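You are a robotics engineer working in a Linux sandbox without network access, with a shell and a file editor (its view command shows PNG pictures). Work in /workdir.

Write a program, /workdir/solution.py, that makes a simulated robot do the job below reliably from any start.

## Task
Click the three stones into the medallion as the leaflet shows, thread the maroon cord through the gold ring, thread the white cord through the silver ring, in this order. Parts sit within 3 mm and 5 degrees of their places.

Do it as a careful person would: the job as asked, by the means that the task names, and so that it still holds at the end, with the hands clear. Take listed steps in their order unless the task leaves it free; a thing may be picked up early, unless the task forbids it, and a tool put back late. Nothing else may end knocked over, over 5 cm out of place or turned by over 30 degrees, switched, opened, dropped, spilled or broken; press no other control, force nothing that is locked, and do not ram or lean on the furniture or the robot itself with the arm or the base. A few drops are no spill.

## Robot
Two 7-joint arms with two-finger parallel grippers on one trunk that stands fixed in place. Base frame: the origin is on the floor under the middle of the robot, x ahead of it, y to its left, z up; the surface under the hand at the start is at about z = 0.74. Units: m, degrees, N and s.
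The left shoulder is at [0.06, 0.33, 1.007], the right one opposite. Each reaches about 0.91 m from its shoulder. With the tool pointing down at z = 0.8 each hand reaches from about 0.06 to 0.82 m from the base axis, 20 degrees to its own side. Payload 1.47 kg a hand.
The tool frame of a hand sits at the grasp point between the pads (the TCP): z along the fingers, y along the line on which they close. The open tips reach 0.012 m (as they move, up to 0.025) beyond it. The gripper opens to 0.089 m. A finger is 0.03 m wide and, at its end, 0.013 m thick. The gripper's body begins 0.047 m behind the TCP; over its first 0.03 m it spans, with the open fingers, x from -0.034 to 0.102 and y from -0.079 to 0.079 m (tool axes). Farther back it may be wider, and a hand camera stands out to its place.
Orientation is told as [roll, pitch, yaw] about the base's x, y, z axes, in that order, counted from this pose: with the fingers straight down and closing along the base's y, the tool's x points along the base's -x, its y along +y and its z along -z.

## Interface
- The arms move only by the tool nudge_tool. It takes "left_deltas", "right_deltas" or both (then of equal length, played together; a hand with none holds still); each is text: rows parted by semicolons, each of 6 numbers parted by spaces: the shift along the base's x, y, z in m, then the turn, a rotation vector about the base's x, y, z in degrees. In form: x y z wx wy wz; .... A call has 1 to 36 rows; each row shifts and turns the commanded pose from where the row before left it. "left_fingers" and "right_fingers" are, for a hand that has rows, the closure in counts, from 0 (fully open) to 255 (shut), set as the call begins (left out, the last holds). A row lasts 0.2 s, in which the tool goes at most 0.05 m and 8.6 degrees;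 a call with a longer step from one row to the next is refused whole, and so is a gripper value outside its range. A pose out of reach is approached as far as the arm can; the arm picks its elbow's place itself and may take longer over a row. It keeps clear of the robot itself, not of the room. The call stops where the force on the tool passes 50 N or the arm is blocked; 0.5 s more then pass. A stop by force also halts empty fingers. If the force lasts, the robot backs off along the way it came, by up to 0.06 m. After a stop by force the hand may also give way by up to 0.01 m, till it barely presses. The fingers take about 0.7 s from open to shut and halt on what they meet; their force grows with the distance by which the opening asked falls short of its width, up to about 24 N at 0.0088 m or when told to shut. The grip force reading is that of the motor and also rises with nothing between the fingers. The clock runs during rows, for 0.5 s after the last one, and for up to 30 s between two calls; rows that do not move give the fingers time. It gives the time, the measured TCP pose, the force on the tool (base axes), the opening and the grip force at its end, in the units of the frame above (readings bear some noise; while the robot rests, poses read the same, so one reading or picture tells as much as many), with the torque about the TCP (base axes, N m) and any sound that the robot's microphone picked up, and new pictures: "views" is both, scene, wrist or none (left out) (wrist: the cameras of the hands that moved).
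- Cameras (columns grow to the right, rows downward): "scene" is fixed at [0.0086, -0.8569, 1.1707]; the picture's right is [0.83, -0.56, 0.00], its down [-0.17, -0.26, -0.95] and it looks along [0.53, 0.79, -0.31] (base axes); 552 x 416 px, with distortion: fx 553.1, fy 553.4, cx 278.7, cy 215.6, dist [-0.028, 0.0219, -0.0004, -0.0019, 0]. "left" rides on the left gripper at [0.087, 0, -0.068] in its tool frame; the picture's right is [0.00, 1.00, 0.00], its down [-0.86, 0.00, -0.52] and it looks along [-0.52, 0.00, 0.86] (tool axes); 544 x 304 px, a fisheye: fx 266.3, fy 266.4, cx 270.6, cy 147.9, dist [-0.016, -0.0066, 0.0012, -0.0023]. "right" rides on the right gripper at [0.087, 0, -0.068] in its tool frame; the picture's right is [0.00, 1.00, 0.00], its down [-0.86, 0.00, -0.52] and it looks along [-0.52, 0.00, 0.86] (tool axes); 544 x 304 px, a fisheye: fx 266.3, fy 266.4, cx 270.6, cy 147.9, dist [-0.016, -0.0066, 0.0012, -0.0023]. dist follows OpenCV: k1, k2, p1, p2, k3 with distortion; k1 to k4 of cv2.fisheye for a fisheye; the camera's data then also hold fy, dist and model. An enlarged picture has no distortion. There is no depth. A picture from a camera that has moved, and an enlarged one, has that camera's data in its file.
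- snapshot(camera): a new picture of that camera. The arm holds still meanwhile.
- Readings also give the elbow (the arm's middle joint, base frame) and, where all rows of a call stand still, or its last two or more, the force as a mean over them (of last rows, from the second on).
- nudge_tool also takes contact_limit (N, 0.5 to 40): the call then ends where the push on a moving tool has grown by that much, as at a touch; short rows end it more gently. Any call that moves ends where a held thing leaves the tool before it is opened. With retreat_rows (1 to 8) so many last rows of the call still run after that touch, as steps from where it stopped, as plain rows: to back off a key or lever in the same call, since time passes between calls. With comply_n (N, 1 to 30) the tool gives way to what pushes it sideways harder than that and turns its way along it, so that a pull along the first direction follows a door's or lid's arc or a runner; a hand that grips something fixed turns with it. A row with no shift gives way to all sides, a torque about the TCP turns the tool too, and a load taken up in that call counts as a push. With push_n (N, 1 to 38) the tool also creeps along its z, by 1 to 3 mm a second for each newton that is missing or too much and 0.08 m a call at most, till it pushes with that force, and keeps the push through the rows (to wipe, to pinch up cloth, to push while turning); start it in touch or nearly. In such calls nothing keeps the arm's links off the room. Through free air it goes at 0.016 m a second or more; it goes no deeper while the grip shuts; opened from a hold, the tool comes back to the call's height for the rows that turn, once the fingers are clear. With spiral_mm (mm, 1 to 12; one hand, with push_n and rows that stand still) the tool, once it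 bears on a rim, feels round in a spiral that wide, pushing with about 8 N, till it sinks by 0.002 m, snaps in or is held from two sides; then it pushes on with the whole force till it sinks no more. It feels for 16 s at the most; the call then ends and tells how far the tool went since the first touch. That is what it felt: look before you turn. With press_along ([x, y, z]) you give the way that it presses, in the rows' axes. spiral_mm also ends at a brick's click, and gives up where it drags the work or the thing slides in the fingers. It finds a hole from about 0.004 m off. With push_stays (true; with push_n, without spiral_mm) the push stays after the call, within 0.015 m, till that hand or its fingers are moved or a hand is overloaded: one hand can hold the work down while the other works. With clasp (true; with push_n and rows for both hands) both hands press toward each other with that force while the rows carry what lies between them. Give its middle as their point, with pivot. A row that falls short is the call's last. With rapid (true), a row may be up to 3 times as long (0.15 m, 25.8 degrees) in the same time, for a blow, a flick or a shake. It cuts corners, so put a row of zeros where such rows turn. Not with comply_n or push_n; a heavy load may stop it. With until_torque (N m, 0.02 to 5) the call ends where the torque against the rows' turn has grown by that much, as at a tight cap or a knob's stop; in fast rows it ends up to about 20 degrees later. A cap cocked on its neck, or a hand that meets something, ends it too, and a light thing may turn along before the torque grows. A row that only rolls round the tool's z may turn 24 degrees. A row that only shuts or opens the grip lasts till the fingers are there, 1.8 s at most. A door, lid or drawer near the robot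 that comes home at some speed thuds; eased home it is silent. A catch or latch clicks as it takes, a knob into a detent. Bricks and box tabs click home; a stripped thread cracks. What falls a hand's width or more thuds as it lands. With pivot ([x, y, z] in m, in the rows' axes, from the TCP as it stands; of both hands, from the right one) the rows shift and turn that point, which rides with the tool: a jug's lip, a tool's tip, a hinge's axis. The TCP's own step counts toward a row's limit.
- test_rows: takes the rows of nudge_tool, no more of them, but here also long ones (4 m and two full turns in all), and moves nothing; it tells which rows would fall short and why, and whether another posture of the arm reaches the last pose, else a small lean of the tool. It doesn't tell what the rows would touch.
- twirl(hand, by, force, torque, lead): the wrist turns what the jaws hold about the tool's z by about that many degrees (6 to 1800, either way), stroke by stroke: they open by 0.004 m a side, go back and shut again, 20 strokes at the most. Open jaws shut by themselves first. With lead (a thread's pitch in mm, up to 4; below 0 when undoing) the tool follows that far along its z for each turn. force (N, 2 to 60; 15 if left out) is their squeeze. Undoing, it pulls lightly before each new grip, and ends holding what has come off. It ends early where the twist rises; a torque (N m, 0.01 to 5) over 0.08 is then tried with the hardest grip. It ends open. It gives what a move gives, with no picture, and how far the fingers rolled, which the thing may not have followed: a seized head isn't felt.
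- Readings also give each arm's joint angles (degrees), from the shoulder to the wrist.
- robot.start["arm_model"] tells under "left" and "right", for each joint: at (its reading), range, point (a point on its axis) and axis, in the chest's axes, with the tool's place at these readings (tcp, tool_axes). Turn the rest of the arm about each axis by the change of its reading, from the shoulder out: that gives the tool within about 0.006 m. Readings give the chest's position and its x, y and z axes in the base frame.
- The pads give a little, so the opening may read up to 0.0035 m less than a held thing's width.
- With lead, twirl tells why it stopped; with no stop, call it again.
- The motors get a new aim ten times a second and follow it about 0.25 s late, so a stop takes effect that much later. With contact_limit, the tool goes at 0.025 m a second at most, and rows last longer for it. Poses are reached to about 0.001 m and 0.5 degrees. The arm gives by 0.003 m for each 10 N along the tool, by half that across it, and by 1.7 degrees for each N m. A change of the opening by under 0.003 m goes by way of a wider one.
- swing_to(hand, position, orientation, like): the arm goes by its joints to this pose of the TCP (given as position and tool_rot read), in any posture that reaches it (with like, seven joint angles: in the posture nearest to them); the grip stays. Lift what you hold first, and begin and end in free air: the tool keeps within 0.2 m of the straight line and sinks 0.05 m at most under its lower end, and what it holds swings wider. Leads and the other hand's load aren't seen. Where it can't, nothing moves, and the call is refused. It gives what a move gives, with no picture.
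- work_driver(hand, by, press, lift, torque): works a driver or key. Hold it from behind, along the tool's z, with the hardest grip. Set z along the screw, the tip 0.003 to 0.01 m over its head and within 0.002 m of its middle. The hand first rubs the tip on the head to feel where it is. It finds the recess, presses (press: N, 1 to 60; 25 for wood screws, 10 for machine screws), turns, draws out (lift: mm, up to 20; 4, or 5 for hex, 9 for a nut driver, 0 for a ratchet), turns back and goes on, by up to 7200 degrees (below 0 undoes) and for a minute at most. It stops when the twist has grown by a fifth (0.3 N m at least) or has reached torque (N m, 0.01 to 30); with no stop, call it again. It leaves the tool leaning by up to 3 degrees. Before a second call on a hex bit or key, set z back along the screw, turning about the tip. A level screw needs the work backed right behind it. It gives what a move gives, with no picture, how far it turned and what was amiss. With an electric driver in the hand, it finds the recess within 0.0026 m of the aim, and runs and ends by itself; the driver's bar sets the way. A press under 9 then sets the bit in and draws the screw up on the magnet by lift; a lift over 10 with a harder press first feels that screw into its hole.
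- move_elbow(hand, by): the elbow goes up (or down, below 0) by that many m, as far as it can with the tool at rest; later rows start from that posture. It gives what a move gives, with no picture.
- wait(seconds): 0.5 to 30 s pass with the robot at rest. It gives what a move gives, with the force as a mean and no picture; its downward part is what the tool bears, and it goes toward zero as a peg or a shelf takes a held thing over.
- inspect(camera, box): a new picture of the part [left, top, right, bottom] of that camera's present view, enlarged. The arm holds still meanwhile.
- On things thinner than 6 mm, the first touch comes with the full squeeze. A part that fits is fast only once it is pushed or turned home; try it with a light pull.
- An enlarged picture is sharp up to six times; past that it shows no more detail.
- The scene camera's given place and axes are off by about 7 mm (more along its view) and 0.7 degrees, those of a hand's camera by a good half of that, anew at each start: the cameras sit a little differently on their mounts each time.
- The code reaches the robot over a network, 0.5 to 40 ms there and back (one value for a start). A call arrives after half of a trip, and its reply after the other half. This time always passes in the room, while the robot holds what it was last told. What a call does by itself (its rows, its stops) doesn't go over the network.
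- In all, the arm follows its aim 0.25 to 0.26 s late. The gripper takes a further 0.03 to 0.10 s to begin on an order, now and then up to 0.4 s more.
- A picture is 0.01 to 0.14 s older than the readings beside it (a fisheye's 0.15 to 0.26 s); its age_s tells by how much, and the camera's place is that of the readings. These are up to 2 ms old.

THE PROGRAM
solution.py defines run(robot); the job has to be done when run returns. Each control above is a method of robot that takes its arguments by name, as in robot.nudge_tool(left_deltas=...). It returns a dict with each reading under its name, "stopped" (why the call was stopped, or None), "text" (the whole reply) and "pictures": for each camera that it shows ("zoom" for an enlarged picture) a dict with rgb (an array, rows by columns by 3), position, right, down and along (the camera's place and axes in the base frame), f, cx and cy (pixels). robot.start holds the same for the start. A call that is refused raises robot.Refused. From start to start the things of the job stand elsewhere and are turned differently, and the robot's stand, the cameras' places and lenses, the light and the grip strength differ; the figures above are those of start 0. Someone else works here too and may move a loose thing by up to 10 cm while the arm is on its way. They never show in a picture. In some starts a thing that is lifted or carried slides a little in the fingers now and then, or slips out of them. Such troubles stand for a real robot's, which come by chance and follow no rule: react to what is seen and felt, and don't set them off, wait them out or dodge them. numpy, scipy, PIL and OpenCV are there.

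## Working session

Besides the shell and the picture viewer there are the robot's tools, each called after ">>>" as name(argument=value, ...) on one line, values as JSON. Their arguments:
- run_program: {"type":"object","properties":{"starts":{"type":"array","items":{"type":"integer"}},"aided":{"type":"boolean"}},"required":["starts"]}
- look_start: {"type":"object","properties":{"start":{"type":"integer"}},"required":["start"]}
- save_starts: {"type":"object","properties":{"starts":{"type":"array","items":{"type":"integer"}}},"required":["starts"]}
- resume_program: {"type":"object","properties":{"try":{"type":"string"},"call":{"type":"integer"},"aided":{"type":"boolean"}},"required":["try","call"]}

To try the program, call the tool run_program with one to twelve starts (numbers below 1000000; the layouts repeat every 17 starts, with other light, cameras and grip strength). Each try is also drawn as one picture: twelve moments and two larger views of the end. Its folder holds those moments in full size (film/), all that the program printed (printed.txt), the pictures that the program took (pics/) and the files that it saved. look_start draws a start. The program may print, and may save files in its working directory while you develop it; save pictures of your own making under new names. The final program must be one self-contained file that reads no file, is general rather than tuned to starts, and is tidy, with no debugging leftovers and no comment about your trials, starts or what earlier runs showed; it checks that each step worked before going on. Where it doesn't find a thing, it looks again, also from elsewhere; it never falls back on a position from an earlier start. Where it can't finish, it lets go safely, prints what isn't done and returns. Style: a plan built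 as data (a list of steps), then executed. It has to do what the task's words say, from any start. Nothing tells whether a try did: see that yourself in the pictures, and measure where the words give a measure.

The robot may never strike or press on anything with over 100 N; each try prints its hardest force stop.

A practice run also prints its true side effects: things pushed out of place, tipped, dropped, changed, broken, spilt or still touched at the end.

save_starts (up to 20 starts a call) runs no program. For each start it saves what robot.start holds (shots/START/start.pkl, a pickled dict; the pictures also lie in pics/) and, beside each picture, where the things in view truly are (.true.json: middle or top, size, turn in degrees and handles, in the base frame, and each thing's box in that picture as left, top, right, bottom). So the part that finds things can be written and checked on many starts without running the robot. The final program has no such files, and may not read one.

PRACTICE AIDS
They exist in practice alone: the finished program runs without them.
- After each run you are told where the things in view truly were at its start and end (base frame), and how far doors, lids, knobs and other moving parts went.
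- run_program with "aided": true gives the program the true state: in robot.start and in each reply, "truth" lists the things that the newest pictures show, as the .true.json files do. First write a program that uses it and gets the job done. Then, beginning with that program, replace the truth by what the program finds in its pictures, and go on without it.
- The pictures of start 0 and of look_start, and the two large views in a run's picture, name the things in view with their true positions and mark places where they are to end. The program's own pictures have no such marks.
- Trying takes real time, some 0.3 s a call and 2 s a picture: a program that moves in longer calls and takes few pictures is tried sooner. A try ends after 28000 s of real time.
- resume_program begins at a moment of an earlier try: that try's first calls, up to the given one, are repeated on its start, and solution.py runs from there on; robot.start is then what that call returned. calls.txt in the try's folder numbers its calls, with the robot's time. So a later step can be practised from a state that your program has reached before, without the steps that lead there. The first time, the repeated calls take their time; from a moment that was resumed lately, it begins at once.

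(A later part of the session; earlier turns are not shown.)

View /tmp/a.png

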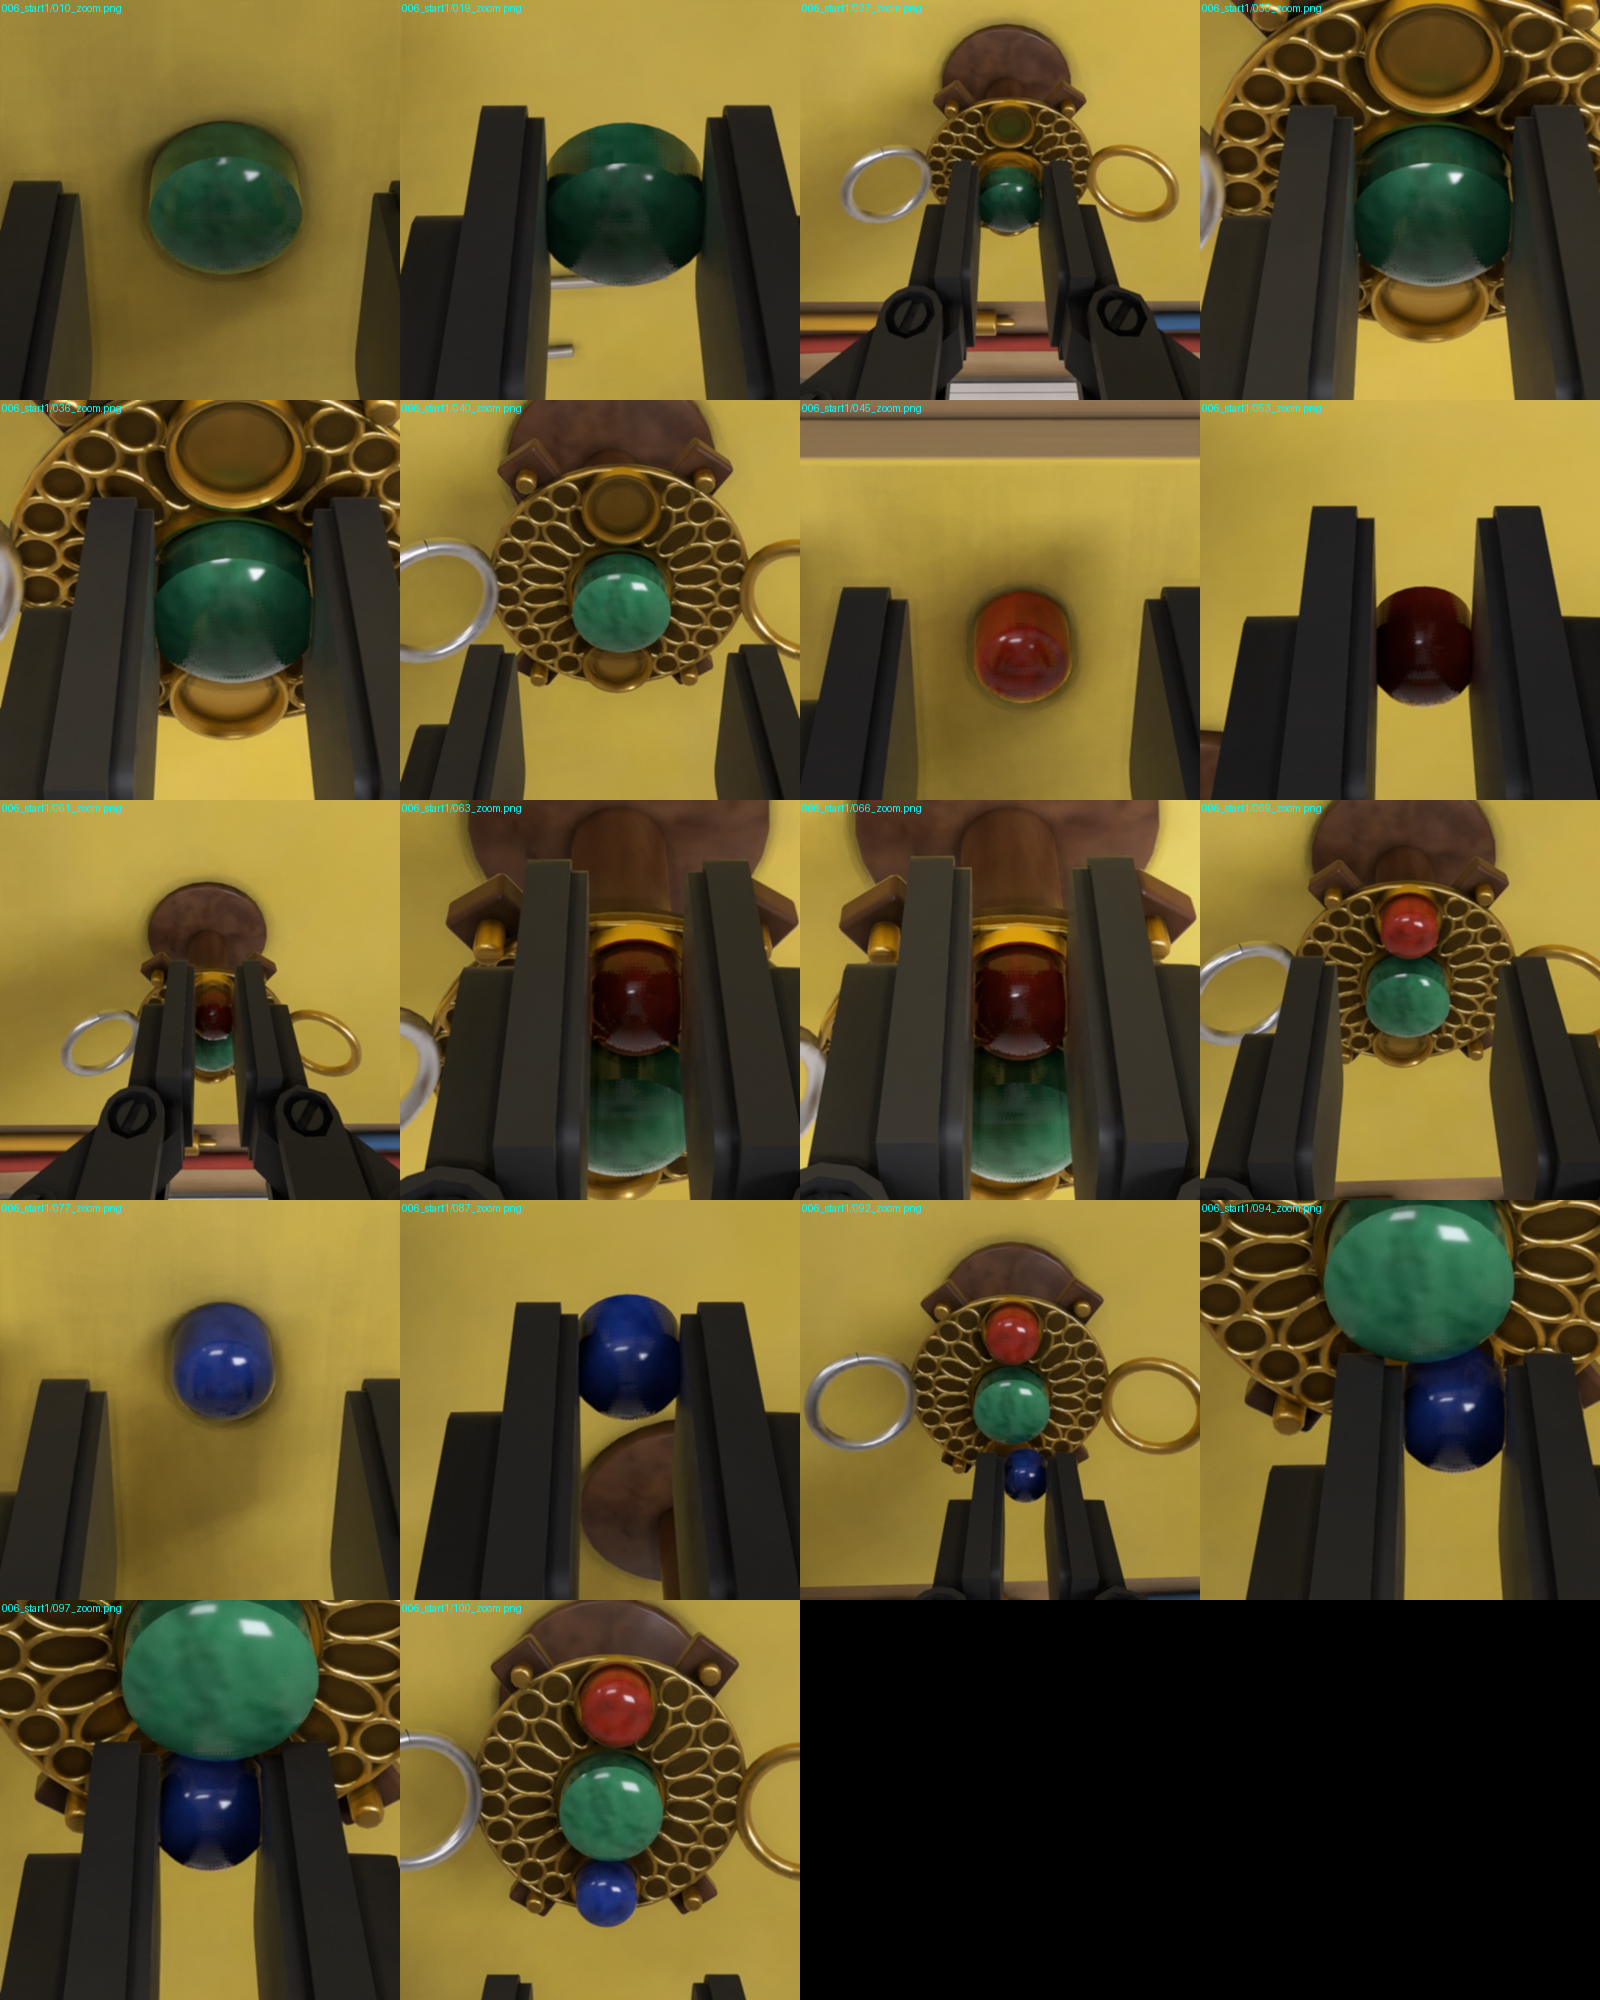

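```bash
mkdir -p /workdir/src && cd /workdir && python - <<'E'
import pickle,numpy as np
for s in (0,3,7):
    d=pickle.load(open(f'shots/{s}/start.pkl','rb'))
    print({k:(v if k not in('pictures','arm_model','text','truth') else '...') for k,v in d.items()})
    p=d['pictures']['left']; print({k:v for k,v in p.items() if k!='rgb'})
for h in ('left','right'):
    m=d['arm_model'][h]
    print(h, m if not isinstance(m,dict) else {k:v for k,v in m.items()})
E
cat runs/006_start1/pics/010_zoom.json; grep -rh "test_rows" dev/*.py | head
```

```text
{'stopped': None, 'text': '...', 'time_s': 0.0, 'left_position': [0.3821, 0.0865, 1.1181], 'left_tool_rot': [0.0, 0.0, 0.0], 'left_wrist_force': [-0.4, -0.3, 0.1], 'left_torque': [0.0, 0.04, -0.02], 'left_width': 0.0885, 'left_gripper_force': 0.0, 'left_joint angles': [38.0, -13.7, -0.8, 106.4, -0.2, 87.2, -142.7], 'left_elbow': [0.0488, 0.3424, 1.3037], 'right_position': [0.36, -0.2906, 1.1499], 'right_tool_rot': [0.0, 0.0, 0.0], 'right_wrist_force': [0.2, 1.1, -0.5], 'right_torque': [-0.01, 0.04, 0.01], 'right_width': 0.0887, 'right_gripper_force': 0.0, 'right_joint angles': [74.4, -46.4, -36.3, 113.3, -26.4, 105.2, -139.9], 'right_elbow': [0.0414, -0.5152, 1.238], 'chest position': [-0.0001, 0.0001, 1.007], 'chest axes': [[1.0, 0.0004, 0.0], [-0.0004, 1.0, 0.0], [0.0, 0.0, 1.0]], 'pictures': '...', 'arm_model': '...'}
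{'position': array([0.2956, 0.0858, 1.1855]), 'right': array([-2.0e-04,  1.0e+00, -1.2e-03]), 'down': array([8.558e-01, 8.000e-04, 5.173e-01]), 'along': array([ 0.5173, -0.0009, -0.8558]), 'f': 266.3, 'cx': 270.6, 'cy': 147.9, 'fy': 266.4, 'dist': array([-0.016 , -0.0066,  0.0012, -0.0023]), 'model': 'fisheye', 'age_s': 0.234}
{'stopped': None, 'text': '...', 'time_s': 0.0, 'left_position': [0.4372, 0.1522, 1.0527], 'left_tool_rot': [0.0, 0.0, 0.0], 'left_wrist_force': [-0.1, 0.2, 0.0], 'left_torque': [-0.01, 0.01, 0.02], 'left_width': 0.0889, 'left_gripper_force': 0.1, 'left_joint angles': [82.5, -19.8, -48.9, 115.2, -15.1, 78.5, -141.6], 'left_elbow': [0.0924, 0.3989, 1.2913], 'right_position': [0.3453, -0.1849, 1.1563], 'right_tool_rot': [0.0, 0.0, 0.0], 'right_wrist_force': [-0.2, 1.1, 0.2], 'right_torque': [0.02, 0.03, 0.04], 'right_width': 0.0888, 'right_gripper_force': 0.2, 'right_joint angles': [65.5, -31.8, -25.0, 111.2, -13.0, 97.9, -137.9], 'right_elbow': [0.0336, -0.4448, 1.2798], 'chest position': [-0.0002, 0.0001, 1.0069], 'chest axes': [[1.0, 0.0, 0.0], [0.0, 1.0, 0.0], [0.0, 0.0, 1.0]], 'pictures': '...', 'arm_model': '...'}
{'position': array([0.35  , 0.1515, 1.1202]), 'right': array([-2.e-04,  1.e+00,  7.e-04]), 'down': array([ 8.56e-01, -2.00e-04,  5.17e-01]), 'along': array([ 5.17e-01,  8.00e-04, -8.56e-01]), 'f': 266.3, 'cx': 270.6, 'cy': 147.9, 'fy': 266.4, 'dist': array([-0.016 , -0.0066,  0.0012, -0.0023]), 'model': 'fisheye', 'age_s': 0.171}
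{'stopped': None, 'text': '...', 'time_s': 0.0, 'left_position': [0.3671, 0.1365, 1.1527], 'left_tool_rot': [0.0, 0.0, 0.1], 'left_wrist_force': [0.0, 0.0, -1.2], 'left_torque': [-0.03, -0.01, 0.0], 'left_width': 0.0886, 'left_gripper_force': 0.1, 'left_joint angles': [53.6, -20.8, -16.1, 106.1, -5.7, 94.0, -141.9], 'left_elbow': [0.0377, 0.3828, 1.2988], 'right_position': [0.4169, -0.2012, 1.0518], 'right_tool_rot': [0.0, -0.1, 0.0], 'right_wrist_force': [0.4, 0.8, -0.2], 'right_torque': [0.01, 0.01, 0.03], 'right_width': 0.0888, 'right_gripper_force': 0.0, 'right_joint angles': [80.6, -32.0, -47.2, 121.5, -23.2, 82.2, -138.6], 'right_elbow': [0.0761, -0.4609, 1.2723], 'chest position': [-0.0, -0.0, 1.0071], 'chest axes': [[1.0, 0.0004, 0.0], [-0.0004, 1.0, 0.0], [0.0, 0.0, 1.0]], 'pictures': '...', 'arm_model': '...'}
{'position': array([0.2801, 0.1365, 1.2199]), 'right': array([-1.8e-03,  1.0e+00,  4.0e-04]), 'down': array([0.8552, 0.0014, 0.5183]), 'along': array([ 0.5183,  0.0013, -0.8552]), 'f': 266.3, 'cx': 270.6, 'cy': 147.9, 'fy': 266.4, 'dist': array([-0.016 , -0.0066,  0.0012, -0.0023]), 'model': 'fisheye', 'age_s': 0.219}
left {'at': [53.6, -20.82, -16.11, 106.07, -5.69, 93.98, -141.87], 'range': [[-175.0, 175.0], [-116.0, 118.0], [-175.0, 175.0], [-3.0, 181.0], [-175.0, 175.0], [-95.0, 178.0], [-175.0, 175.0]], 'point': [[0.06, 0.33, 0.0], [0.06, 0.33, 0.0], [-0.0018, 0.4138, 0.2739], [0.0379, 0.3845, 0.2918], [0.3073, 0.183, 0.3925], [0.3073, 0.183, 0.3925], [0.3671, 0.1361, 0.2955]], 'axis': [[0.0, 0.0, -1.0], [0.8049, 0.5934, 0.0], [0.2109, -0.2861, -0.9347], [0.6195, 0.7788, -0.0986], [-0.785, 0.6156, -0.0694], [0.6171, 0.7869, 0.0003], [-0.0002, -0.0003, 1.0]], 'slides': [False, False, False, False, False, False, False], 'tcp': [0.3671, 0.1362, 0.1457],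 'tool_axes': [[-1.0, -0.0005, -0.0002], [-0.0005, 1.0, 0.0003], [0.0002, 0.0003, -1.0]]}
right {'at': [80.58, -32.01, -47.21, 121.47, -23.17, 82.18, -138.58], 'range': [[-175.0, 175.0], [-116.0, 118.0], [-175.0, 175.0], [-3.0, 181.0], [-175.0, 175.0], [-95.0, 178.0], [-175.0, 175.0]], 'point': [[0.06, -0.33, 0.0], [0.06, -0.33, 0.0], [0.0346, -0.4832, 0.2484], [0.0775, -0.4597, 0.2674], [0.3594, -0.2517, 0.2916], [0.3594, -0.2517, 0.2916], [0.4165, -0.2014, 0.1946]], 'axis': [[0.0, 0.0, 1.0], [-0.9865, 0.1636, 0.0], [-0.0867, -0.5229, 0.848], [-0.5684, 0.725, 0.389], [0.7431, 0.6553, -0.1355], [-0.6615, 0.75, -0.0009], [0.001, -0.0004, -1.0]], 'slides': [False, False, False, False, False, False, False], 'tcp': [0.4167, -0.2015, 0.0448], 'tool_axes': [[-1.0, 0.0001, -0.001], [0.0001, 1.0, -0.0004], [0.001, -0.0004, -1.0]]}
{"position": [0.175, -0.2234, 0.8639], "right": [-0.0027, 1.0, 0.0021], "down": [0.8562, 0.0012, 0.5167], "along": [0.5167, 0.0032, -0.8562], "f": 1374.3, "cx": 275.2, "cy": 63.2, "age_s": 0.211}
```

```bash
cd /workdir && cat > src/00_base.py <<'E'
"""Click three stones into a medallion and thread a cord through each of its two rings.

Lengths are in metres, angles in degrees. A hand's pose is told by its TCP, its yaw (the
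heading in which its camera looks) and its tilt (above zero the camera's side is raised).
"""
from dataclasses import dataclass, field

import cv2
import numpy as np
from scipy.ndimage import map_coordinates
from scipy.optimize import least_squares
from scipy.spatial.transform import Rotation

UP = np.array([0.0, 0.0, 1.0])

# The robot.
TIP = 0.0247                    # reach of the nearly shut fingertips beyond the TCP
FINGER_HALF = 0.015             # half of a finger's width
FINGER_THICK = 0.013
CAMERA_AT = np.array([0.087, 0.0, -0.068])
CLEAR_SIGHT = 18.0              # angle from the tool's axis to the middle of the camera's free field
OUTWARD = {"left": 1, "right": -1}
YAW_RANGE = {"left": (10.0, 300.0), "right": (-280.0, 10.0)}
TABLE_Z = 0.74


class Failed(Exception):
    """A step could not be done."""


def unit(vector):
    return vector / np.linalg.norm(vector)


def heading(yaw):
    return np.array([np.cos(np.radians(yaw)), np.sin(np.radians(yaw)), 0.0])


def bearing(vector):
    return float(np.degrees(np.arctan2(vector[1], vector[0])))


def flat_distance(a, b):
    return np.linalg.norm((np.asarray(a) - np.asarray(b))[..., :2], axis=-1)


def tool_axes(yaw, tilt=0.0, roll=0.0):
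    """The tool's x, y and z axes as columns."""
    return Rotation.from_euler("xyz", [roll, tilt, yaw], degrees=True).as_matrix() @ np.diag([-1.0, 1.0, -1.0])


def disc(radius):
    size = 2 * int(round(radius)) + 1
    return cv2.getStructuringElement(cv2.MORPH_ELLIPSE, (size, size))


# ---------------------------------------------------------------------------------------------
# Pictures


class View:
    """A hand camera's picture, with its colours told relative to the yellow board.

    The three channels are logarithms of ratios, so shade and colour cast drop out of the first
    two: `green` is green against red, `blue` is blue against both, `light` is the brightness.
    """

    def __init__(self, picture, hand):
        self.picture, self.hand = picture, hand
        self.rgb = np.asarray(picture["rgb"])
        red, green, blue = np.log(cv2.GaussianBlur(self.rgb.astype(np.float32) + 4, (0, 0), 0.8)).transpose(2, 0, 1)
        channels = np.stack([green - red, blue - (red + green) / 2, (red + green) / 2])
        yellow = (channels[0] > -0.35) & (channels[0] < 0.15) & (channels[2] > np.percentile(channels[2], 30))
        if yellow.sum() < 500:
            yellow[:] = True
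        yellow &= channels[1] <= np.percentile(channels[1][yellow], 10) + 0.15
        self.green, self.blue, self.light = channels - np.median(channels[:, yellow], axis=1)[:, None, None]

    def camera(self, mount=None):
        """The camera's true place, and its axes (right, down, along) as rows."""
        mount = self.hand.mount if mount is None else mount
        axes = np.array([self.picture[name] for name in ("right", "down", "along")])
        return self.picture["position"] + mount[:3] @ axes, Rotation.from_rotvec(mount[3:]).as_matrix().T @ axes

    def project(self, points, mount=None):
        origin, axes = self.camera(mount)
        return to_pixels(self.picture, (points - origin) @ axes.T)

    def ray(self, pixel):
        """Origin and direction of the line of sight through a pixel of an enlarged picture."""
        origin, axes = self.camera()
        picture = self.picture
        return origin, unit(np.array([pixel[0] - picture["cx"], pixel[1] - picture["cy"], picture["f"]]) @ axes)

    def scale(self, point):
        """Pixels for each metre at this point."""
        origin, axes = self.camera()
        return self.picture["f"] / ((point - origin) @ axes[2])

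    @staticmethod
    def sample(channel, pixels, outside=0.0):
        return map_coordinates(channel, np.moveaxis(pixels, -1, 0)[::-1], order=1, cval=outside)


def to_pixels(lens, points):
    """Pixels of points that are given in the camera's axes."""
    across, depth = points[..., :2], points[..., 2:]
    if lens.get("model") == "fisheye":
        radius = np.linalg.norm(across, axis=-1, keepdims=True) + 1e-9
        angle = np.arctan2(radius, depth)
        bent = angle * (1 + sum(k * angle ** (2 * i + 2) for i, k in enumerate(lens["dist"])))
        across = across * bent / radius
    else:
        across = across / np.maximum(depth, 1e-3)
    return across * [lens["f"], lens.get("fy", lens["f"])] + [lens["cx"], lens["cy"]]


class Plan:
    """A view redrawn as seen from straight above, true to scale at one height."""

    def __init__(self, view, centre, half_size, pitch=0.001):
        self.pitch = pitch
        self.corner = np.array(centre, float) - [half_size[0], half_size[1], 0.0]
        cells = np.mgrid[:int(2 * half_size[0] / pitch), :int(2 * half_size[1] / pitch)]
        pixels = view.project(self.point(np.stack([cells[1], cells[0]], -1)))
        self.green, self.blue = view.sample(view.green, pixels), view.sample(view.blue, pixels, 1.0)
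        self.light = view.sample(view.light, pixels, -3.0)
        self.bare = (self.blue < 0.2) & (abs(self.green) < 0.12)
        self.board = self._outline(self.bare)

    def _outline(self, bare):
        solid = cv2.morphologyEx(bare.astype(np.uint8), cv2.MORPH_OPEN, disc(0.012 / self.pitch))
        board = np.zeros_like(solid)
        if solid.any():
            cv2.fillConvexPoly(board, cv2.convexHull(cv2.findNonZero(solid)), 1)
        return board > 0

    def point(self, cell):
        """The place of a cell that is given as (column, row)."""
        cell = np.asarray(cell, float)
        return self.corner + np.stack([cell[..., 1], cell[..., 0], 0 * cell[..., 0]], -1) * self.pitch

    def at(self, channel, points):
        """A channel's values at these places."""
        return View.sample(np.asarray(channel, np.float32), (points - self.corner)[..., 1::-1] / self.pitch)

    def blobs(self, mask, thickness):
        """Middle and area of the patches in a mask that are at least so thick, largest first."""
        mask = cv2.morphologyEx(mask.astype(np.uint8), cv2.MORPH_OPEN, disc(thickness / 2 / self.pitch))
        _, _, stats, middles = cv2.connectedComponentsWithStats(mask)
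        found = [(self.point(middle), stat[4] * self.pitch ** 2) for stat, middle in zip(stats[1:], middles[1:])]
        return sorted(found, key=lambda blob: -blob[1])


# ---------------------------------------------------------------------------------------------
# The arms


class Hand:
    """One arm with its gripper and camera."""

    def __init__(self, robot, side, sounds):
        self.robot, self.side, self.sounds = robot, side, sounds
        self.outward = OUTWARD[side]
        self.lens = robot.start["pictures"][side]
        self.mount = np.zeros(6)        # the camera's shift and turn on its mount, in its own axes
        self.read(robot.start)
        _, self.tilt, self.yaw = robot.start[side + "_tool_rot"]
        self.aim, self.aim_axes = self.position, self.axes

    def read(self, reply):
        roll, pitch, yaw = reply[self.side + "_tool_rot"]
        self.position, self.axes = np.array(reply[self.side + "_position"]), tool_axes(yaw, pitch, roll)
        self.width = reply[self.side + "_width"]
        self.stopped = reply["stopped"]

    def call(self, control, **arguments):
        reply = getattr(self.robot, control)(**arguments)
        self.sounds += [line for line in reply["text"].splitlines() if line.startswith("heard")]
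        return reply

    def rows(self, poses):
        """The rows that lead from the commanded pose through poses given as (position, yaw, tilt)."""
        rows, position, axes = [], self.aim, self.aim_axes
        for next_position, yaw, tilt in poses:
            next_axes = tool_axes(yaw, tilt)
            turn = Rotation.from_matrix(next_axes @ axes.T).as_rotvec(degrees=True)
            rows.append(" ".join(f"{value:.6f}" for value in (*(next_position - position), *turn)))
            position, axes = next_position, next_axes
        return {self.side + "_deltas": "; ".join(rows)}

    def line(self, start, goal, step=0.04, eased=False):
        """Poses along the straight line between two poses; an eased line starts and ends softly."""
        turn = np.hypot(goal[1] - start[1], goal[2] - start[2])
        count = max(1, np.linalg.norm(goal[0] - start[0]) / step, turn / 6.5)
        count = int(np.ceil(max(8, 2 * count) if eased else count))
        shares = np.arange(1, count + 1) / count
        if eased:
            shares = shares - np.sin(2 * np.pi * shares) / (2 * np.pi)
        return [tuple(a + (b - a) * share for a, b in zip(start, goal)) for share in shares]

    @property
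    def pose(self):
        return self.aim, self.yaw, self.tilt

    def follow(self, poses, opening=None, **options):
        """Play the poses as rows. Returns whether all of them ran."""
        if opening is not None:
            options[self.side + "_fingers"] = int(np.clip(255 - opening / 0.000349, 0, 255))
        for first in range(0, len(poses), 36):
            part = poses[first:first + 36]
            self.read(self.call("nudge_tool", **self.rows(part), **options))
            aim, self.yaw, self.tilt = part[-1]
            self.aim_axes = tool_axes(self.yaw, self.tilt)
            if self.stopped or "push_n" in options or np.linalg.norm(self.position - aim) > 0.005:
                self._adopt_reading()
                if self.stopped:
                    return False
            else:
                self.aim = aim + 0.3 * (self.position - aim)
        return True

    def _adopt_reading(self):
        """Take the measured pose as the commanded one."""
        self.aim, self.aim_axes = self.position, self.axes
        self.yaw += (bearing(self.axes[:, 1]) - 90 - self.yaw + 180) % 360 - 180
        self.tilt = float(np.degrees(np.arcsin(self.axes[2, 0])))

    def goal(self, position=None, yaw=None, tilt=None):
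        return (self.aim if position is None else np.asarray(position, float),
                self.yaw if yaw is None else yaw, self.tilt if tilt is None else tilt)

    def move(self, position=None, yaw=None, tilt=None, step=0.04, eased=False, rest=0, **options):
        """Go straight to a pose and stand there for `rest` rows."""
        goal = self.goal(position, yaw, tilt)
        return self.follow(self.line(self.pose, goal, step, eased) + [goal] * rest, **options)

    def route(self, goal, floor, step=0.04):
        """Poses that lead to the goal and go across at the height `floor` or above it."""
        above = [(np.array([*pose[0][:2], max(pose[0][2], floor)]), *pose[1:]) for pose in (self.pose, goal)]
        corners = [self.pose, *above, goal]
        return [pose for start, end in zip(corners, corners[1:]) for pose in self.line(start, end, step)]

    def travel(self, position, yaw, tilt, floor, step=0.04, **options):
        goal = self.goal(position, yaw, tilt)
        return self.follow(self.route(goal, floor, step) + [goal], **options)

    def fingers(self, opening):
        self.move(opening=opening, rest=3)

    def wait(self, seconds):
        self.read(self.call("wait", seconds=seconds))

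    def yaws(self, yaw, period=360):
        """The yaws within the wrist's range that amount to this one, nearest first."""
        low, high = YAW_RANGE[self.side]
        options = np.arange(low + (yaw - low) % period, high + 1e-6, period)
        return sorted(options, key=lambda option: abs(option - self.yaw))

    def view_position(self, target, distance, yaw, tilt):
        """The TCP's place from which the camera has the target in the middle of its free field."""
        slant = np.radians(CLEAR_SIGHT - tilt)
        sight = np.sin(slant) * heading(yaw) - np.cos(slant) * UP
        return target - distance * sight - tool_axes(yaw, tilt) @ CAMERA_AT

    def snapshot(self):
        return View(self.call("snapshot", camera=self.side)["pictures"][self.side], self)

    def look(self, target, radius):
        """An enlarged view of what lies within the radius of the target."""
        nominal = self.axes @ np.array([[0, -0.8558, -0.5173], [1, 0, 0], [0, -0.5173, 0.8558]])
        seen = (target - self.position - self.axes @ CAMERA_AT) @ nominal
        height, width = np.shape(self.lens["rgb"])[:2]
        half = int(np.clip(self.lens["f"] * radius / np.linalg.norm(seen), 46, height // 2))
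        column, row = np.clip(to_pixels(self.lens, seen), half, [width - half, height - half]).astype(int).tolist()
        box = [column - half, row - half, column + half, row + half]
        return View(self.call("inspect", camera=self.side, box=box)["pictures"]["zoom"], self)
E
cat > dev/tail.py <<'E'


# ---- dev tail
import pickle as _pickle
np.set_printoptions(precision=4, suppress=True, linewidth=170)
class _Rec:
    def __init__(s, robot):
        s._r = robot; s.start = robot.start; s.Refused = robot.Refused; s.log = [('start', {}, robot.start)]
    def __getattr__(s, name):
        def f(**k):
            r = getattr(s._r, name)(**k); s.log.append((name, k, r)); return r
        return f
_real_run = run
def run(robot):
    rec = _Rec(robot)
    try: _real_run(rec)
    finally: _pickle.dump(rec.log, open('log.pkl', 'wb'))
E
cat > dev/c1.py <<'E'

def run(robot):
    sounds=[]
    H={s:Hand(robot,s,sounds) for s in ('left','right')}
    L,R=H['left'],H['right']
    def park(h): h.travel([0.3,0.4*h.outward,1.02],90*h.outward,0,1.0)
    park(L)
    c=np.array([0.38,-0.03,TABLE_Z+0.012])
    R.travel(R.view_position(c,0.42,0,12),0,12,1.0)
    v=R.snapshot()
    P=Plan(v,c+[0,0,0.04],(0.25,0.45))
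    b=P.blobs(P.board&((P.green<-0.13)|(P.light<-0.6))&(P.light>-2.5)&(P.blue<0.65),0.02)
    print(b[:3])
    M=None
    for t in robot.start['truth']:
        if t['name']=='gold medallion': M=np.array(t['centre'])
    print(M)
    for h in (R,L):
        o=h.outward
        for d,yaw,tilt in ((0.24,10,18),(0.19,10,-15),(0.19,90,30),(0.3,90,0),(0.19,180,-15),(0.19,180,30),(0.19,260,0)):
            p=h.view_position(M,d,yaw*o,tilt)
            t=robot.test_rows(**h.rows(h.line(h.pose,(p,yaw*o,tilt),0.1)))
            ok=h.travel(p,yaw*o,tilt,0.89)
            print(h.side,d,yaw,tilt,ok,(h.position-p)*1e3,h.stopped,'|',{k:v for k,v in t.items() if k!='pictures'})
            h.look(M,0.09 if d==0.24 else 0.062)
        c=M+[0,0.23*o,-0.068]
        h.travel(h.view_position(c,0.36,90*o,18),90*o,18,0.95); h.look(c,0.3)
        c=M+[-0.08,0.0,-0.068]
        h.travel(h.view_position(c,0.36,180*o,18),180*o,18,0.95); h.look(c,0.3); h.snapshot()
        park(h)
E
cat src/00_base.py dev/c1.py dev/tail.py > solution.py
```

```text
(no output)
```

>>> run_program(starts=[0,2,3,4], aided=true)

```text
start 0: the program ran to its end; ended at 83 s after 57 calls; force stops 0; side effects: none; picture: runs/012_start0/film.png
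truly, at the start (base frame, m): green stone middle [0.341, 0.088, 0.757], turned 143.0 degrees; red stone middle [0.271, -0.188, 0.757], turned 172.0 degrees; blue stone middle [0.305, 0.062, 0.757], turned -45.0 degrees; maroon cord middle [0.394, 0.094, 0.753]; gold ring top [0.395, -0.106, 0.821], turned 0.0 degrees; white cord middle [0.394, -0.382, 0.753]; silver ring top [0.395, -0.184, 0.821], turned -180.0 degrees; gold medallion middle [0.395, -0.145, 0.821], turned -90.0 degrees; yellow work board middle [0.385, -0.145, 0.778], turned -90.0 degrees; blue rope brass end middle [0.598, 0.138, 0.748], turned -1.0 degrees; blue rope middle [0.598, 0.025, 0.747]; red rope brass end middle [0.628, 0.058, 0.748], turned -1.0 degrees
truly, at the end (base frame, m): green stone middle [0.341, 0.088, 0.757], turned 143.0 degrees; red stone middle [0.271, -0.188, 0.757], turned 172.0 degrees; blue stone middle [0.305, 0.062, 0.757], turned -45.0 degrees; maroon cord middle [0.394, 0.094, 0.753]; gold ring top [0.395, -0.106, 0.821], turned 0.0 degrees; white cord middle [0.394, -0.382, 0.753]; silver ring top [0.395, -0.184, 0.821], turned -180.0 degrees; gold medallion middle [0.395, -0.145, 0.821], turned -90.0 degrees; yellow work board middle [0.385, -0.145, 0.778], turned -90.0 degrees; yellow rope brass end middle [0.598, -0.473, 0.748], turned 178.0 degrees; yellow rope middle [0.598, -0.315, 0.747]; red rope brass end middle [0.628, -0.348, 0.748], turned 178.0 degrees
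e | {'stopped': None, 'text': 'every row is in reach', 'every row is in reach': '', 'truth': [{'name': 'green stone', 'centre': [0.341, 0.088, 0.757], 'size': [0.02, 0.02, 0.011], 'yaw': 143.0, 'tilt': 0, 'foot_top_z': [0.752, 0.763]}, {'name': 'red stone', 'centre': [0.271, -0.188, 0.757], 'size': [0.013, 0.013, 0.011], 'yaw': 172.0, 'tilt': 0, 'foot_top_z': [0.752, 0.763]}, {'name': 'blue stone', 'centre': [0.305, 0.062, 0.757], 'size': [0.013, 0.013, 0.011], 'yaw': -45.0, 'tilt': 0, 'foot_top_z': [0.752, 0.763]}, {'name': 'maroon cord', 'centre': [0.394, 0.094, 0.753], 'corners': [[0.384, 0.195, 0.753], [0.379, -0.03, 0.753], [0.41, -0.004, 0.753], [0.404, 0.195, 0.753]], 'top_z': 0.753}, {'name': 'gold ring', 'top': [0.395, -0.106, 0.821], 'size': [0.02, 0.02], 'yaw': 0.0}, {'name': 'white cord', 'centre': [0.394, -0.382, 0.753], 'corners': [[0.379, -0.258, 0.753], [0.385, -0.483, 0.753], [0.405, -0.483, 0.753], [0.41, -0.284, 0.753]], 'top_z': 0.753}, {'name': 'silver ring', 'top': [0.395, -0.184, 0.821], 'size': [0.02, 0.02], 'yaw': -180.0}, {'name': 'gold medallion', 'centre': [0.395, -0.145, 0.821], 'size': [0.105, 0.056, 0.018], 'yaw': -90.0, 'tilt': 0, 'foot_top_z': [0.812, 0.829]}, {'name': 'yellow work board', 'centre': [0.385, -0.145, 0.778], 'size': [0.82, 0.36, 0.077], 'yaw': -90.0, 'tilt': 0, 'foot_top_z': [0.74, 0.817]}, {'name': 'yellow rope brass end', 'centre': [0.598, -0.157, 0.748], 'size': [0.015, 0.015, 0.04], 'yaw': -1.0, 'tilt': 90, 'foot_top_z': [0.74, 0.755]}, {'name': 'blue rope brass end', 'centre': [0.598, -0.088, 0.748], 'size': [0.015, 0.015, 0.04], 'yaw': 178.0, 'tilt': 90, 'foot_top_z': [0.74, 0.755]}, {'name': 'red rope', 'centre': [0.628, -0.145, 0.746], 'corners': [[0.628, 0.04, 0.748], [0.628, -0.33, 0.748], [0.628, -0.33, 0.748], [0.628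, 0.04, 0.748]], 'top_z': 0.748}, {'name': 'blue rope', 'centre': [0.598, 0.025, 0.747], 'corners': [[0.598, 0.12, 0.748], [0.598, -0.07, 0.748], [0.598, -0.07, 0.748], [0.598, 0.12, 0.748]], 'top_z': 0.748}, {'name': 'yellow rope', 'centre': [0.598, -0.315, 0.747], 'corners': [[0.598, -0.175, 0.748], [0.598, -0.455, 0.748], [0.598, -0.455, 0.748], [0.598, -0.175, 0.748]], 'top_z': 0.748}, {'name': 'red rope brass end', 'centre': [0.628, 0.058, 0.748], 'size': [0.015, 0.015, 0.04], 'yaw': -1.0, 'tilt': 90, 'foot_top_z': [0.74, 0.755]}, {'name': 'red rope brass end', 'centre': [0.628, -0.348, 0.748], 'size': [0.015, 0.015, 0.04], 'yaw': 178.0, 'tilt': 90, 'foot_top_z': [0.74, 0.755]}]}

start 2: the program ran to its end; ended at 81 s after 57 calls; force stops 0; side effects: none; picture: runs/012_start2/film.png
truly, at the start (base frame, m): green stone middle [0.241, -0.115, 0.757], turned 124.0 degrees; red stone middle [0.332, -0.073, 0.757], turned 28.0 degrees; blue stone middle [0.248, 0.139, 0.757], turned 166.0 degrees; maroon cord middle [0.394, 0.244, 0.753]; gold ring top [0.395, 0.044, 0.821], turned 0.0 degrees; white cord middle [0.394, -0.232, 0.753]; silver ring top [0.395, -0.034, 0.821], turned -180.0 degrees; gold medallion middle [0.395, 0.005, 0.821], turned -90.0 degrees; yellow work board middle [0.385, 0.005, 0.778], turned -90.0 degrees; blue rope middle [0.598, 0.175, 0.747]; blue rope brass end middle [0.598, 0.062, 0.748], turned 178.0 degrees; blue rope brass end middle [0.598, 0.288, 0.748], turned -1.0 degrees; red rope brass end middle [0.628, 0.208, 0.748], turned -1.0 degrees
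truly, at the end (base frame, m): green stone middle [0.241, -0.115, 0.757], turned 124.0 degrees; red stone middle [0.332, -0.073, 0.757], turned 28.0 degrees; blue stone middle [0.248, 0.139, 0.757], turned 166.0 degrees; maroon cord middle [0.394, 0.244, 0.753]; gold ring top [0.395, 0.044, 0.821], turned 0.0 degrees; white cord middle [0.394, -0.232, 0.753]; silver ring top [0.395, -0.034, 0.821], turned -180.0 degrees; blue napkin middle [0.332, -0.617, 0.754]; red tea towel middle [0.541, -0.604, 0.756]; yellow rope brass end middle [0.598, -0.323, 0.748], turned 178.0 degrees; blue rope brass end middle [0.598, 0.288, 0.748], turned -1.0 degrees
ext': 'every row is in reach', 'every row is in reach': '', 'truth': [{'name': 'green stone', 'centre': [0.241, -0.115, 0.757], 'size': [0.02, 0.02, 0.011], 'yaw': 124.0, 'tilt': 0, 'foot_top_z': [0.752, 0.763]}, {'name': 'red stone', 'centre': [0.332, -0.073, 0.757], 'size': [0.013, 0.013, 0.011], 'yaw': 28.0, 'tilt': 0, 'foot_top_z': [0.752, 0.763]}, {'name': 'blue stone', 'centre': [0.248, 0.139, 0.757], 'size': [0.013, 0.013, 0.011], 'yaw': 166.0, 'tilt': 0, 'foot_top_z': [0.752, 0.763]}, {'name': 'maroon cord', 'centre': [0.394, 0.244, 0.753], 'corners': [[0.385, 0.345, 0.753], [0.379, 0.12, 0.753], [0.41, 0.145, 0.753], [0.404, 0.345, 0.753]], 'top_z': 0.753}, {'name': 'gold ring', 'top': [0.395, 0.044, 0.821], 'size': [0.02, 0.02], 'yaw': 0.0}, {'name': 'white cord', 'centre': [0.394, -0.232, 0.753], 'corners': [[0.379, -0.109, 0.753], [0.385, -0.333, 0.753], [0.404, -0.333, 0.753], [0.41, -0.134, 0.753]], 'top_z': 0.753}, {'name': 'silver ring', 'top': [0.395, -0.034, 0.821], 'size': [0.02, 0.02], 'yaw': -180.0}, {'name': 'gold medallion', 'centre': [0.395, 0.005, 0.821], 'size': [0.105, 0.056, 0.018], 'yaw': -90.0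, 'tilt': 0, 'foot_top_z': [0.812, 0.829]}, {'name': 'yellow work board', 'centre': [0.385, 0.005, 0.778], 'size': [0.82, 0.36, 0.077], 'yaw': -90.0, 'tilt': 0, 'foot_top_z': [0.74, 0.817]}, {'name': 'yellow rope brass end', 'centre': [0.598, -0.007, 0.748], 'size': [0.015, 0.015, 0.04], 'yaw': -1.0, 'tilt': 90, 'foot_top_z': [0.74, 0.755]}, {'name': 'blue rope brass end', 'centre': [0.598, 0.062, 0.748], 'size': [0.015, 0.015, 0.04], 'yaw': 178.0, 'tilt': 90, 'foot_top_z': [0.74, 0.755]}, {'name': 'blue napkin', 'centre': [0.332, -0.617, 0.754], 'corners': [[0.237, -0.545, 0.741], [0.311, -0.683, 0.747], [0.434, -0.694, 0.741], [0.424, -0.556, 0.741]], 'top_z': 0.781}, {'name': 'red rope', 'centre': [0.628, 0.005, 0.746], 'corners': [[0.628, 0.19, 0.748], [0.628, -0.18, 0.748], [0.628, -0.18, 0.748], [0.628, 0.19, 0.748]], 'top_z': 0.748}, {'name': 'blue rope', 'centre': [0.598, 0.175, 0.747], 'corners': [[0.598, 0.27, 0.748], [0.598, 0.08, 0.748], [0.598, 0.08, 0.748], [0.598, 0.27, 0.748]], 'top_z': 0.748}, {'name': 'yellow rope', 'centre': [0.598, -0.165, 0.747], 'corners': [[0.598, -0.025, 0.748], [0.598, -0.305, 0.748], [0.598, -0.305, 0.748], [0.598, -0.025, 0.748]], 'top_z': 0.748}, {'name': 'red rope brass end', 'centre': [0.628, 0.208, 0.748], 'size': [0.015, 0.015, 0.04], 'yaw': -1.0, 'tilt': 90, 'foot_top_z': [0.74, 0.755]}]}

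start 3: the program ran to its end; ended at 81 s after 57 calls; force stops 0; side effects: none; picture: runs/012_start3/film.png
truly, at the start (base frame, m): green stone middle [0.286, -0.138, 0.757], turned 16.0 degrees; red stone middle [0.241, -0.022, 0.757], turned 5.0 degrees; blue stone middle [0.334, -0.072, 0.757], turned -177.0 degrees; maroon cord middle [0.394, 0.244, 0.753]; gold ring top [0.395, 0.044, 0.821], turned 0.0 degrees; white cord middle [0.394, -0.232, 0.753]; silver ring top [0.395, -0.034, 0.821], turned -180.0 degrees; gold medallion middle [0.395, 0.005, 0.821], turned -90.0 degrees; yellow work board middle [0.385, 0.005, 0.778], turned -90.0 degrees; blue rope middle [0.598, 0.175, 0.747]; blue rope brass end middle [0.598, 0.062, 0.748], turned 178.0 degrees; red rope brass end middle [0.628, 0.208, 0.748], turned -1.0 degrees; blue rope brass end middle [0.598, 0.288, 0.748], turned -1.0 degrees; yellow rope brass end middle [0.598, -0.007, 0.748], turned -1.0 degrees; red rope middle [0.628, 0.005, 0.746]; medallion leaflet middle [0.791, -0.001, 0.873], turned -90.0 degrees
truly, at the end (base frame, m): green stone middle [0.286, -0.138, 0.757], turned 16.0 degrees; red stone middle [0.241, -0.022, 0.757], turned 5.0 degrees; blue stone middle [0.334, -0.072, 0.757], turned -177.0 degrees; maroon cord middle [0.394, 0.244, 0.753]; gold ring top [0.395, 0.044, 0.821], turned 0.0 degrees; white cord middle [0.394, -0.232, 0.753]; silver ring top [0.395, -0.034, 0.821], turned -180.0 degrees; blue napkin middle [0.332, -0.617, 0.754]; yellow rope brass end middle [0.598, -0.323, 0.748], turned 178.0 degrees; red tea towel middle [0.541, -0.604, 0.756]; blue rope brass end middle [0.598, 0.288, 0.748], turned -1.0 degrees
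t': 'every row is in reach', 'every row is in reach': '', 'truth': [{'name': 'green stone', 'centre': [0.286, -0.138, 0.757], 'size': [0.02, 0.02, 0.011], 'yaw': 16.0, 'tilt': 0, 'foot_top_z': [0.752, 0.763]}, {'name': 'red stone', 'centre': [0.241, -0.022, 0.757], 'size': [0.013, 0.013, 0.011], 'yaw': 5.0, 'tilt': 0, 'foot_top_z': [0.752, 0.763]}, {'name': 'blue stone', 'centre': [0.334, -0.072, 0.757], 'size': [0.013, 0.013, 0.011], 'yaw': -177.0, 'tilt': 0, 'foot_top_z': [0.752, 0.763]}, {'name': 'maroon cord', 'centre': [0.394, 0.244, 0.753], 'corners': [[0.385, 0.345, 0.753], [0.379, 0.12, 0.753], [0.41, 0.145, 0.753], [0.404, 0.345, 0.753]], 'top_z': 0.753}, {'name': 'gold ring', 'top': [0.395, 0.044, 0.821], 'size': [0.02, 0.02], 'yaw': 0.0}, {'name': 'white cord', 'centre': [0.394, -0.232, 0.753], 'corners': [[0.379, -0.109, 0.753], [0.385, -0.333, 0.753], [0.404, -0.333, 0.753], [0.41, -0.134, 0.753]], 'top_z': 0.753}, {'name': 'silver ring', 'top': [0.395, -0.034, 0.821], 'size': [0.02, 0.02], 'yaw': -180.0}, {'name': 'gold medallion', 'centre': [0.395, 0.005, 0.821], 'size': [0.105, 0.056, 0.018], 'yaw': -90.0, 'tilt': 0, 'foot_top_z': [0.812, 0.829]}, {'name': 'yellow work board', 'centre': [0.385, 0.005, 0.778], 'size': [0.82, 0.36, 0.077], 'yaw': -90.0, 'tilt': 0, 'foot_top_z': [0.74, 0.817]}, {'name': 'yellow rope brass end', 'centre': [0.598, -0.007, 0.748], 'size': [0.015, 0.015, 0.04], 'yaw': -1.0, 'tilt': 90, 'foot_top_z': [0.74, 0.755]}, {'name': 'blue rope brass end', 'centre': [0.598, 0.062, 0.748], 'size': [0.015, 0.015, 0.04], 'yaw': 178.0, 'tilt': 90, 'foot_top_z': [0.74, 0.755]}, {'name': 'blue napkin', 'centre': [0.332, -0.617, 0.754], 'corners': [[0.237, -0.545, 0.741], [0.311, -0.683, 0.747], [0.434, -0.694, 0.741], [0.424, -0.556, 0.741]], 'top_z':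 0.781}, {'name': 'red rope', 'centre': [0.628, 0.005, 0.746], 'corners': [[0.628, 0.19, 0.748], [0.628, -0.18, 0.748], [0.628, -0.18, 0.748], [0.628, 0.19, 0.748]], 'top_z': 0.748}, {'name': 'yellow rope', 'centre': [0.598, -0.165, 0.747], 'corners': [[0.598, -0.025, 0.748], [0.598, -0.305, 0.748], [0.598, -0.305, 0.748], [0.598, -0.025, 0.748]], 'top_z': 0.748}, {'name': 'blue rope', 'centre': [0.598, 0.175, 0.747], 'corners': [[0.598, 0.27, 0.748], [0.598, 0.08, 0.748], [0.598, 0.08, 0.748], [0.598, 0.27, 0.748]], 'top_z': 0.748}, {'name': 'red rope brass end', 'centre': [0.628, -0.198, 0.748], 'size': [0.015, 0.015, 0.04], 'yaw': 178.0, 'tilt': 90, 'foot_top_z': [0.74, 0.755]}]}

start 4: the program ran to its end; ended at 81 s after 57 calls; force stops 0; side effects: none; picture: runs/012_start4/film.png
truly, at the start (base frame, m): green stone middle [0.278, -0.168, 0.757], turned -105.0 degrees; red stone middle [0.341, -0.024, 0.757], turned -39.0 degrees; blue stone middle [0.309, 0.179, 0.757], turned 36.0 degrees; maroon cord middle [0.394, 0.194, 0.753]; gold ring top [0.395, -0.006, 0.821], turned 0.0 degrees; white cord middle [0.394, -0.282, 0.753]; silver ring top [0.395, -0.084, 0.821], turned -180.0 degrees; gold medallion middle [0.395, -0.045, 0.821], turned -90.0 degrees; yellow work board middle [0.385, -0.045, 0.778], turned -90.0 degrees; blue rope middle [0.598, 0.125, 0.747]; yellow rope middle [0.598, -0.215, 0.747]; blue rope brass end middle [0.598, 0.238, 0.748], turned -1.0 degrees; red rope brass end middle [0.628, 0.158, 0.748], turned -1.0 degrees; yellow rope brass end middle [0.598, -0.057, 0.748], turned -1.0 degrees; red rope brass end middle [0.628, -0.248, 0.748], turned 178.0 degrees; blue rope brass end middle [0.598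, 0.012, 0.748], turned 178.0 degrees
truly, at the end (base frame, m): green stone middle [0.278, -0.168, 0.757], turned -105.0 degrees; red stone middle [0.341, -0.024, 0.757], turned -39.0 degrees; blue stone middle [0.309, 0.179, 0.757], turned 36.0 degrees; maroon cord middle [0.394, 0.194, 0.753]; gold ring top [0.395, -0.006, 0.821], turned 0.0 degrees; white cord middle [0.394, -0.282, 0.753]; silver ring top [0.395, -0.084, 0.821], turned -180.0 degrees; blue napkin middle [0.332, -0.667, 0.754]; yellow rope brass end middle [0.598, -0.373, 0.748], turned 178.0 degrees; gold medallion middle [0.395, -0.045, 0.821], turned -90.0 degrees; red tea towel middle [0.542, -0.654, 0.756]; blue rope brass end middle [0.598, 0.238, 0.748], turned -1.0 degrees; yellow rope middle [0.598, -0.215, 0.747]
every row is in reach', 'every row is in reach': '', 'truth': [{'name': 'green stone', 'centre': [0.278, -0.168, 0.757], 'size': [0.02, 0.02, 0.011], 'yaw': -105.0, 'tilt': 0, 'foot_top_z': [0.752, 0.763]}, {'name': 'red stone', 'centre': [0.341, -0.024, 0.757], 'size': [0.013, 0.013, 0.011], 'yaw': -39.0, 'tilt': 0, 'foot_top_z': [0.752, 0.763]}, {'name': 'blue stone', 'centre': [0.309, 0.179, 0.757], 'size': [0.013, 0.013, 0.011], 'yaw': 36.0, 'tilt': 0, 'foot_top_z': [0.752, 0.763]}, {'name': 'maroon cord', 'centre': [0.394, 0.194, 0.753], 'corners': [[0.384, 0.295, 0.753], [0.379, 0.07, 0.753], [0.41, 0.096, 0.753], [0.404, 0.295, 0.753]], 'top_z': 0.753}, {'name': 'gold ring', 'top': [0.395, -0.006, 0.821], 'size': [0.02, 0.02], 'yaw': 0.0}, {'name': 'white cord', 'centre': [0.394, -0.282, 0.753], 'corners': [[0.379, -0.158, 0.753], [0.385, -0.383, 0.753], [0.405, -0.383, 0.753], [0.41, -0.184, 0.753]], 'top_z': 0.753}, {'name': 'silver ring', 'top': [0.395, -0.084, 0.821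], 'size': [0.02, 0.02], 'yaw': -180.0}, {'name': 'gold medallion', 'centre': [0.395, -0.045, 0.821], 'size': [0.105, 0.056, 0.018], 'yaw': -90.0, 'tilt': 0, 'foot_top_z': [0.812, 0.829]}, {'name': 'yellow work board', 'centre': [0.385, -0.045, 0.778], 'size': [0.82, 0.36, 0.077], 'yaw': -90.0, 'tilt': 0, 'foot_top_z': [0.74, 0.817]}, {'name': 'yellow rope brass end', 'centre': [0.598, -0.057, 0.748], 'size': [0.015, 0.015, 0.04], 'yaw': -1.0, 'tilt': 90, 'foot_top_z': [0.74, 0.755]}, {'name': 'blue rope brass end', 'centre': [0.598, 0.012, 0.748], 'size': [0.015, 0.015, 0.04], 'yaw': 178.0, 'tilt': 90, 'foot_top_z': [0.74, 0.755]}, {'name': 'red rope', 'centre': [0.628, -0.045, 0.746], 'corners': [[0.628, 0.14, 0.748], [0.628, -0.23, 0.748], [0.628, -0.23, 0.748], [0.628, 0.14, 0.748]], 'top_z': 0.748}, {'name': 'yellow rope', 'centre': [0.598, -0.215, 0.747], 'corners': [[0.598, -0.075, 0.748], [0.598, -0.355, 0.748], [0.598, -0.355, 0.748], [0.598, -0.075, 0.748]], 'top_z': 0.748}, {'name': 'blue rope', 'centre': [0.598, 0.125, 0.747], 'corners': [[0.598, 0.22, 0.748], [0.598, 0.03, 0.748], [0.598, 0.03, 0.748], [0.598, 0.22, 0.748]], 'top_z': 0.748}, {'name': 'blue napkin', 'centre': [0.332, -0.667, 0.754], 'corners': [[0.237, -0.595, 0.741], [0.311, -0.733, 0.747], [0.435, -0.744, 0.741], [0.424, -0.606, 0.741]], 'top_z': 0.781}, {'name': 'red rope brass end', 'centre': [0.628, -0.248, 0.748], 'size': [0.015, 0.015, 0.04], 'yaw': 178.0, 'tilt': 90, 'foot_top_z': [0.74, 0.755]}]}
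```

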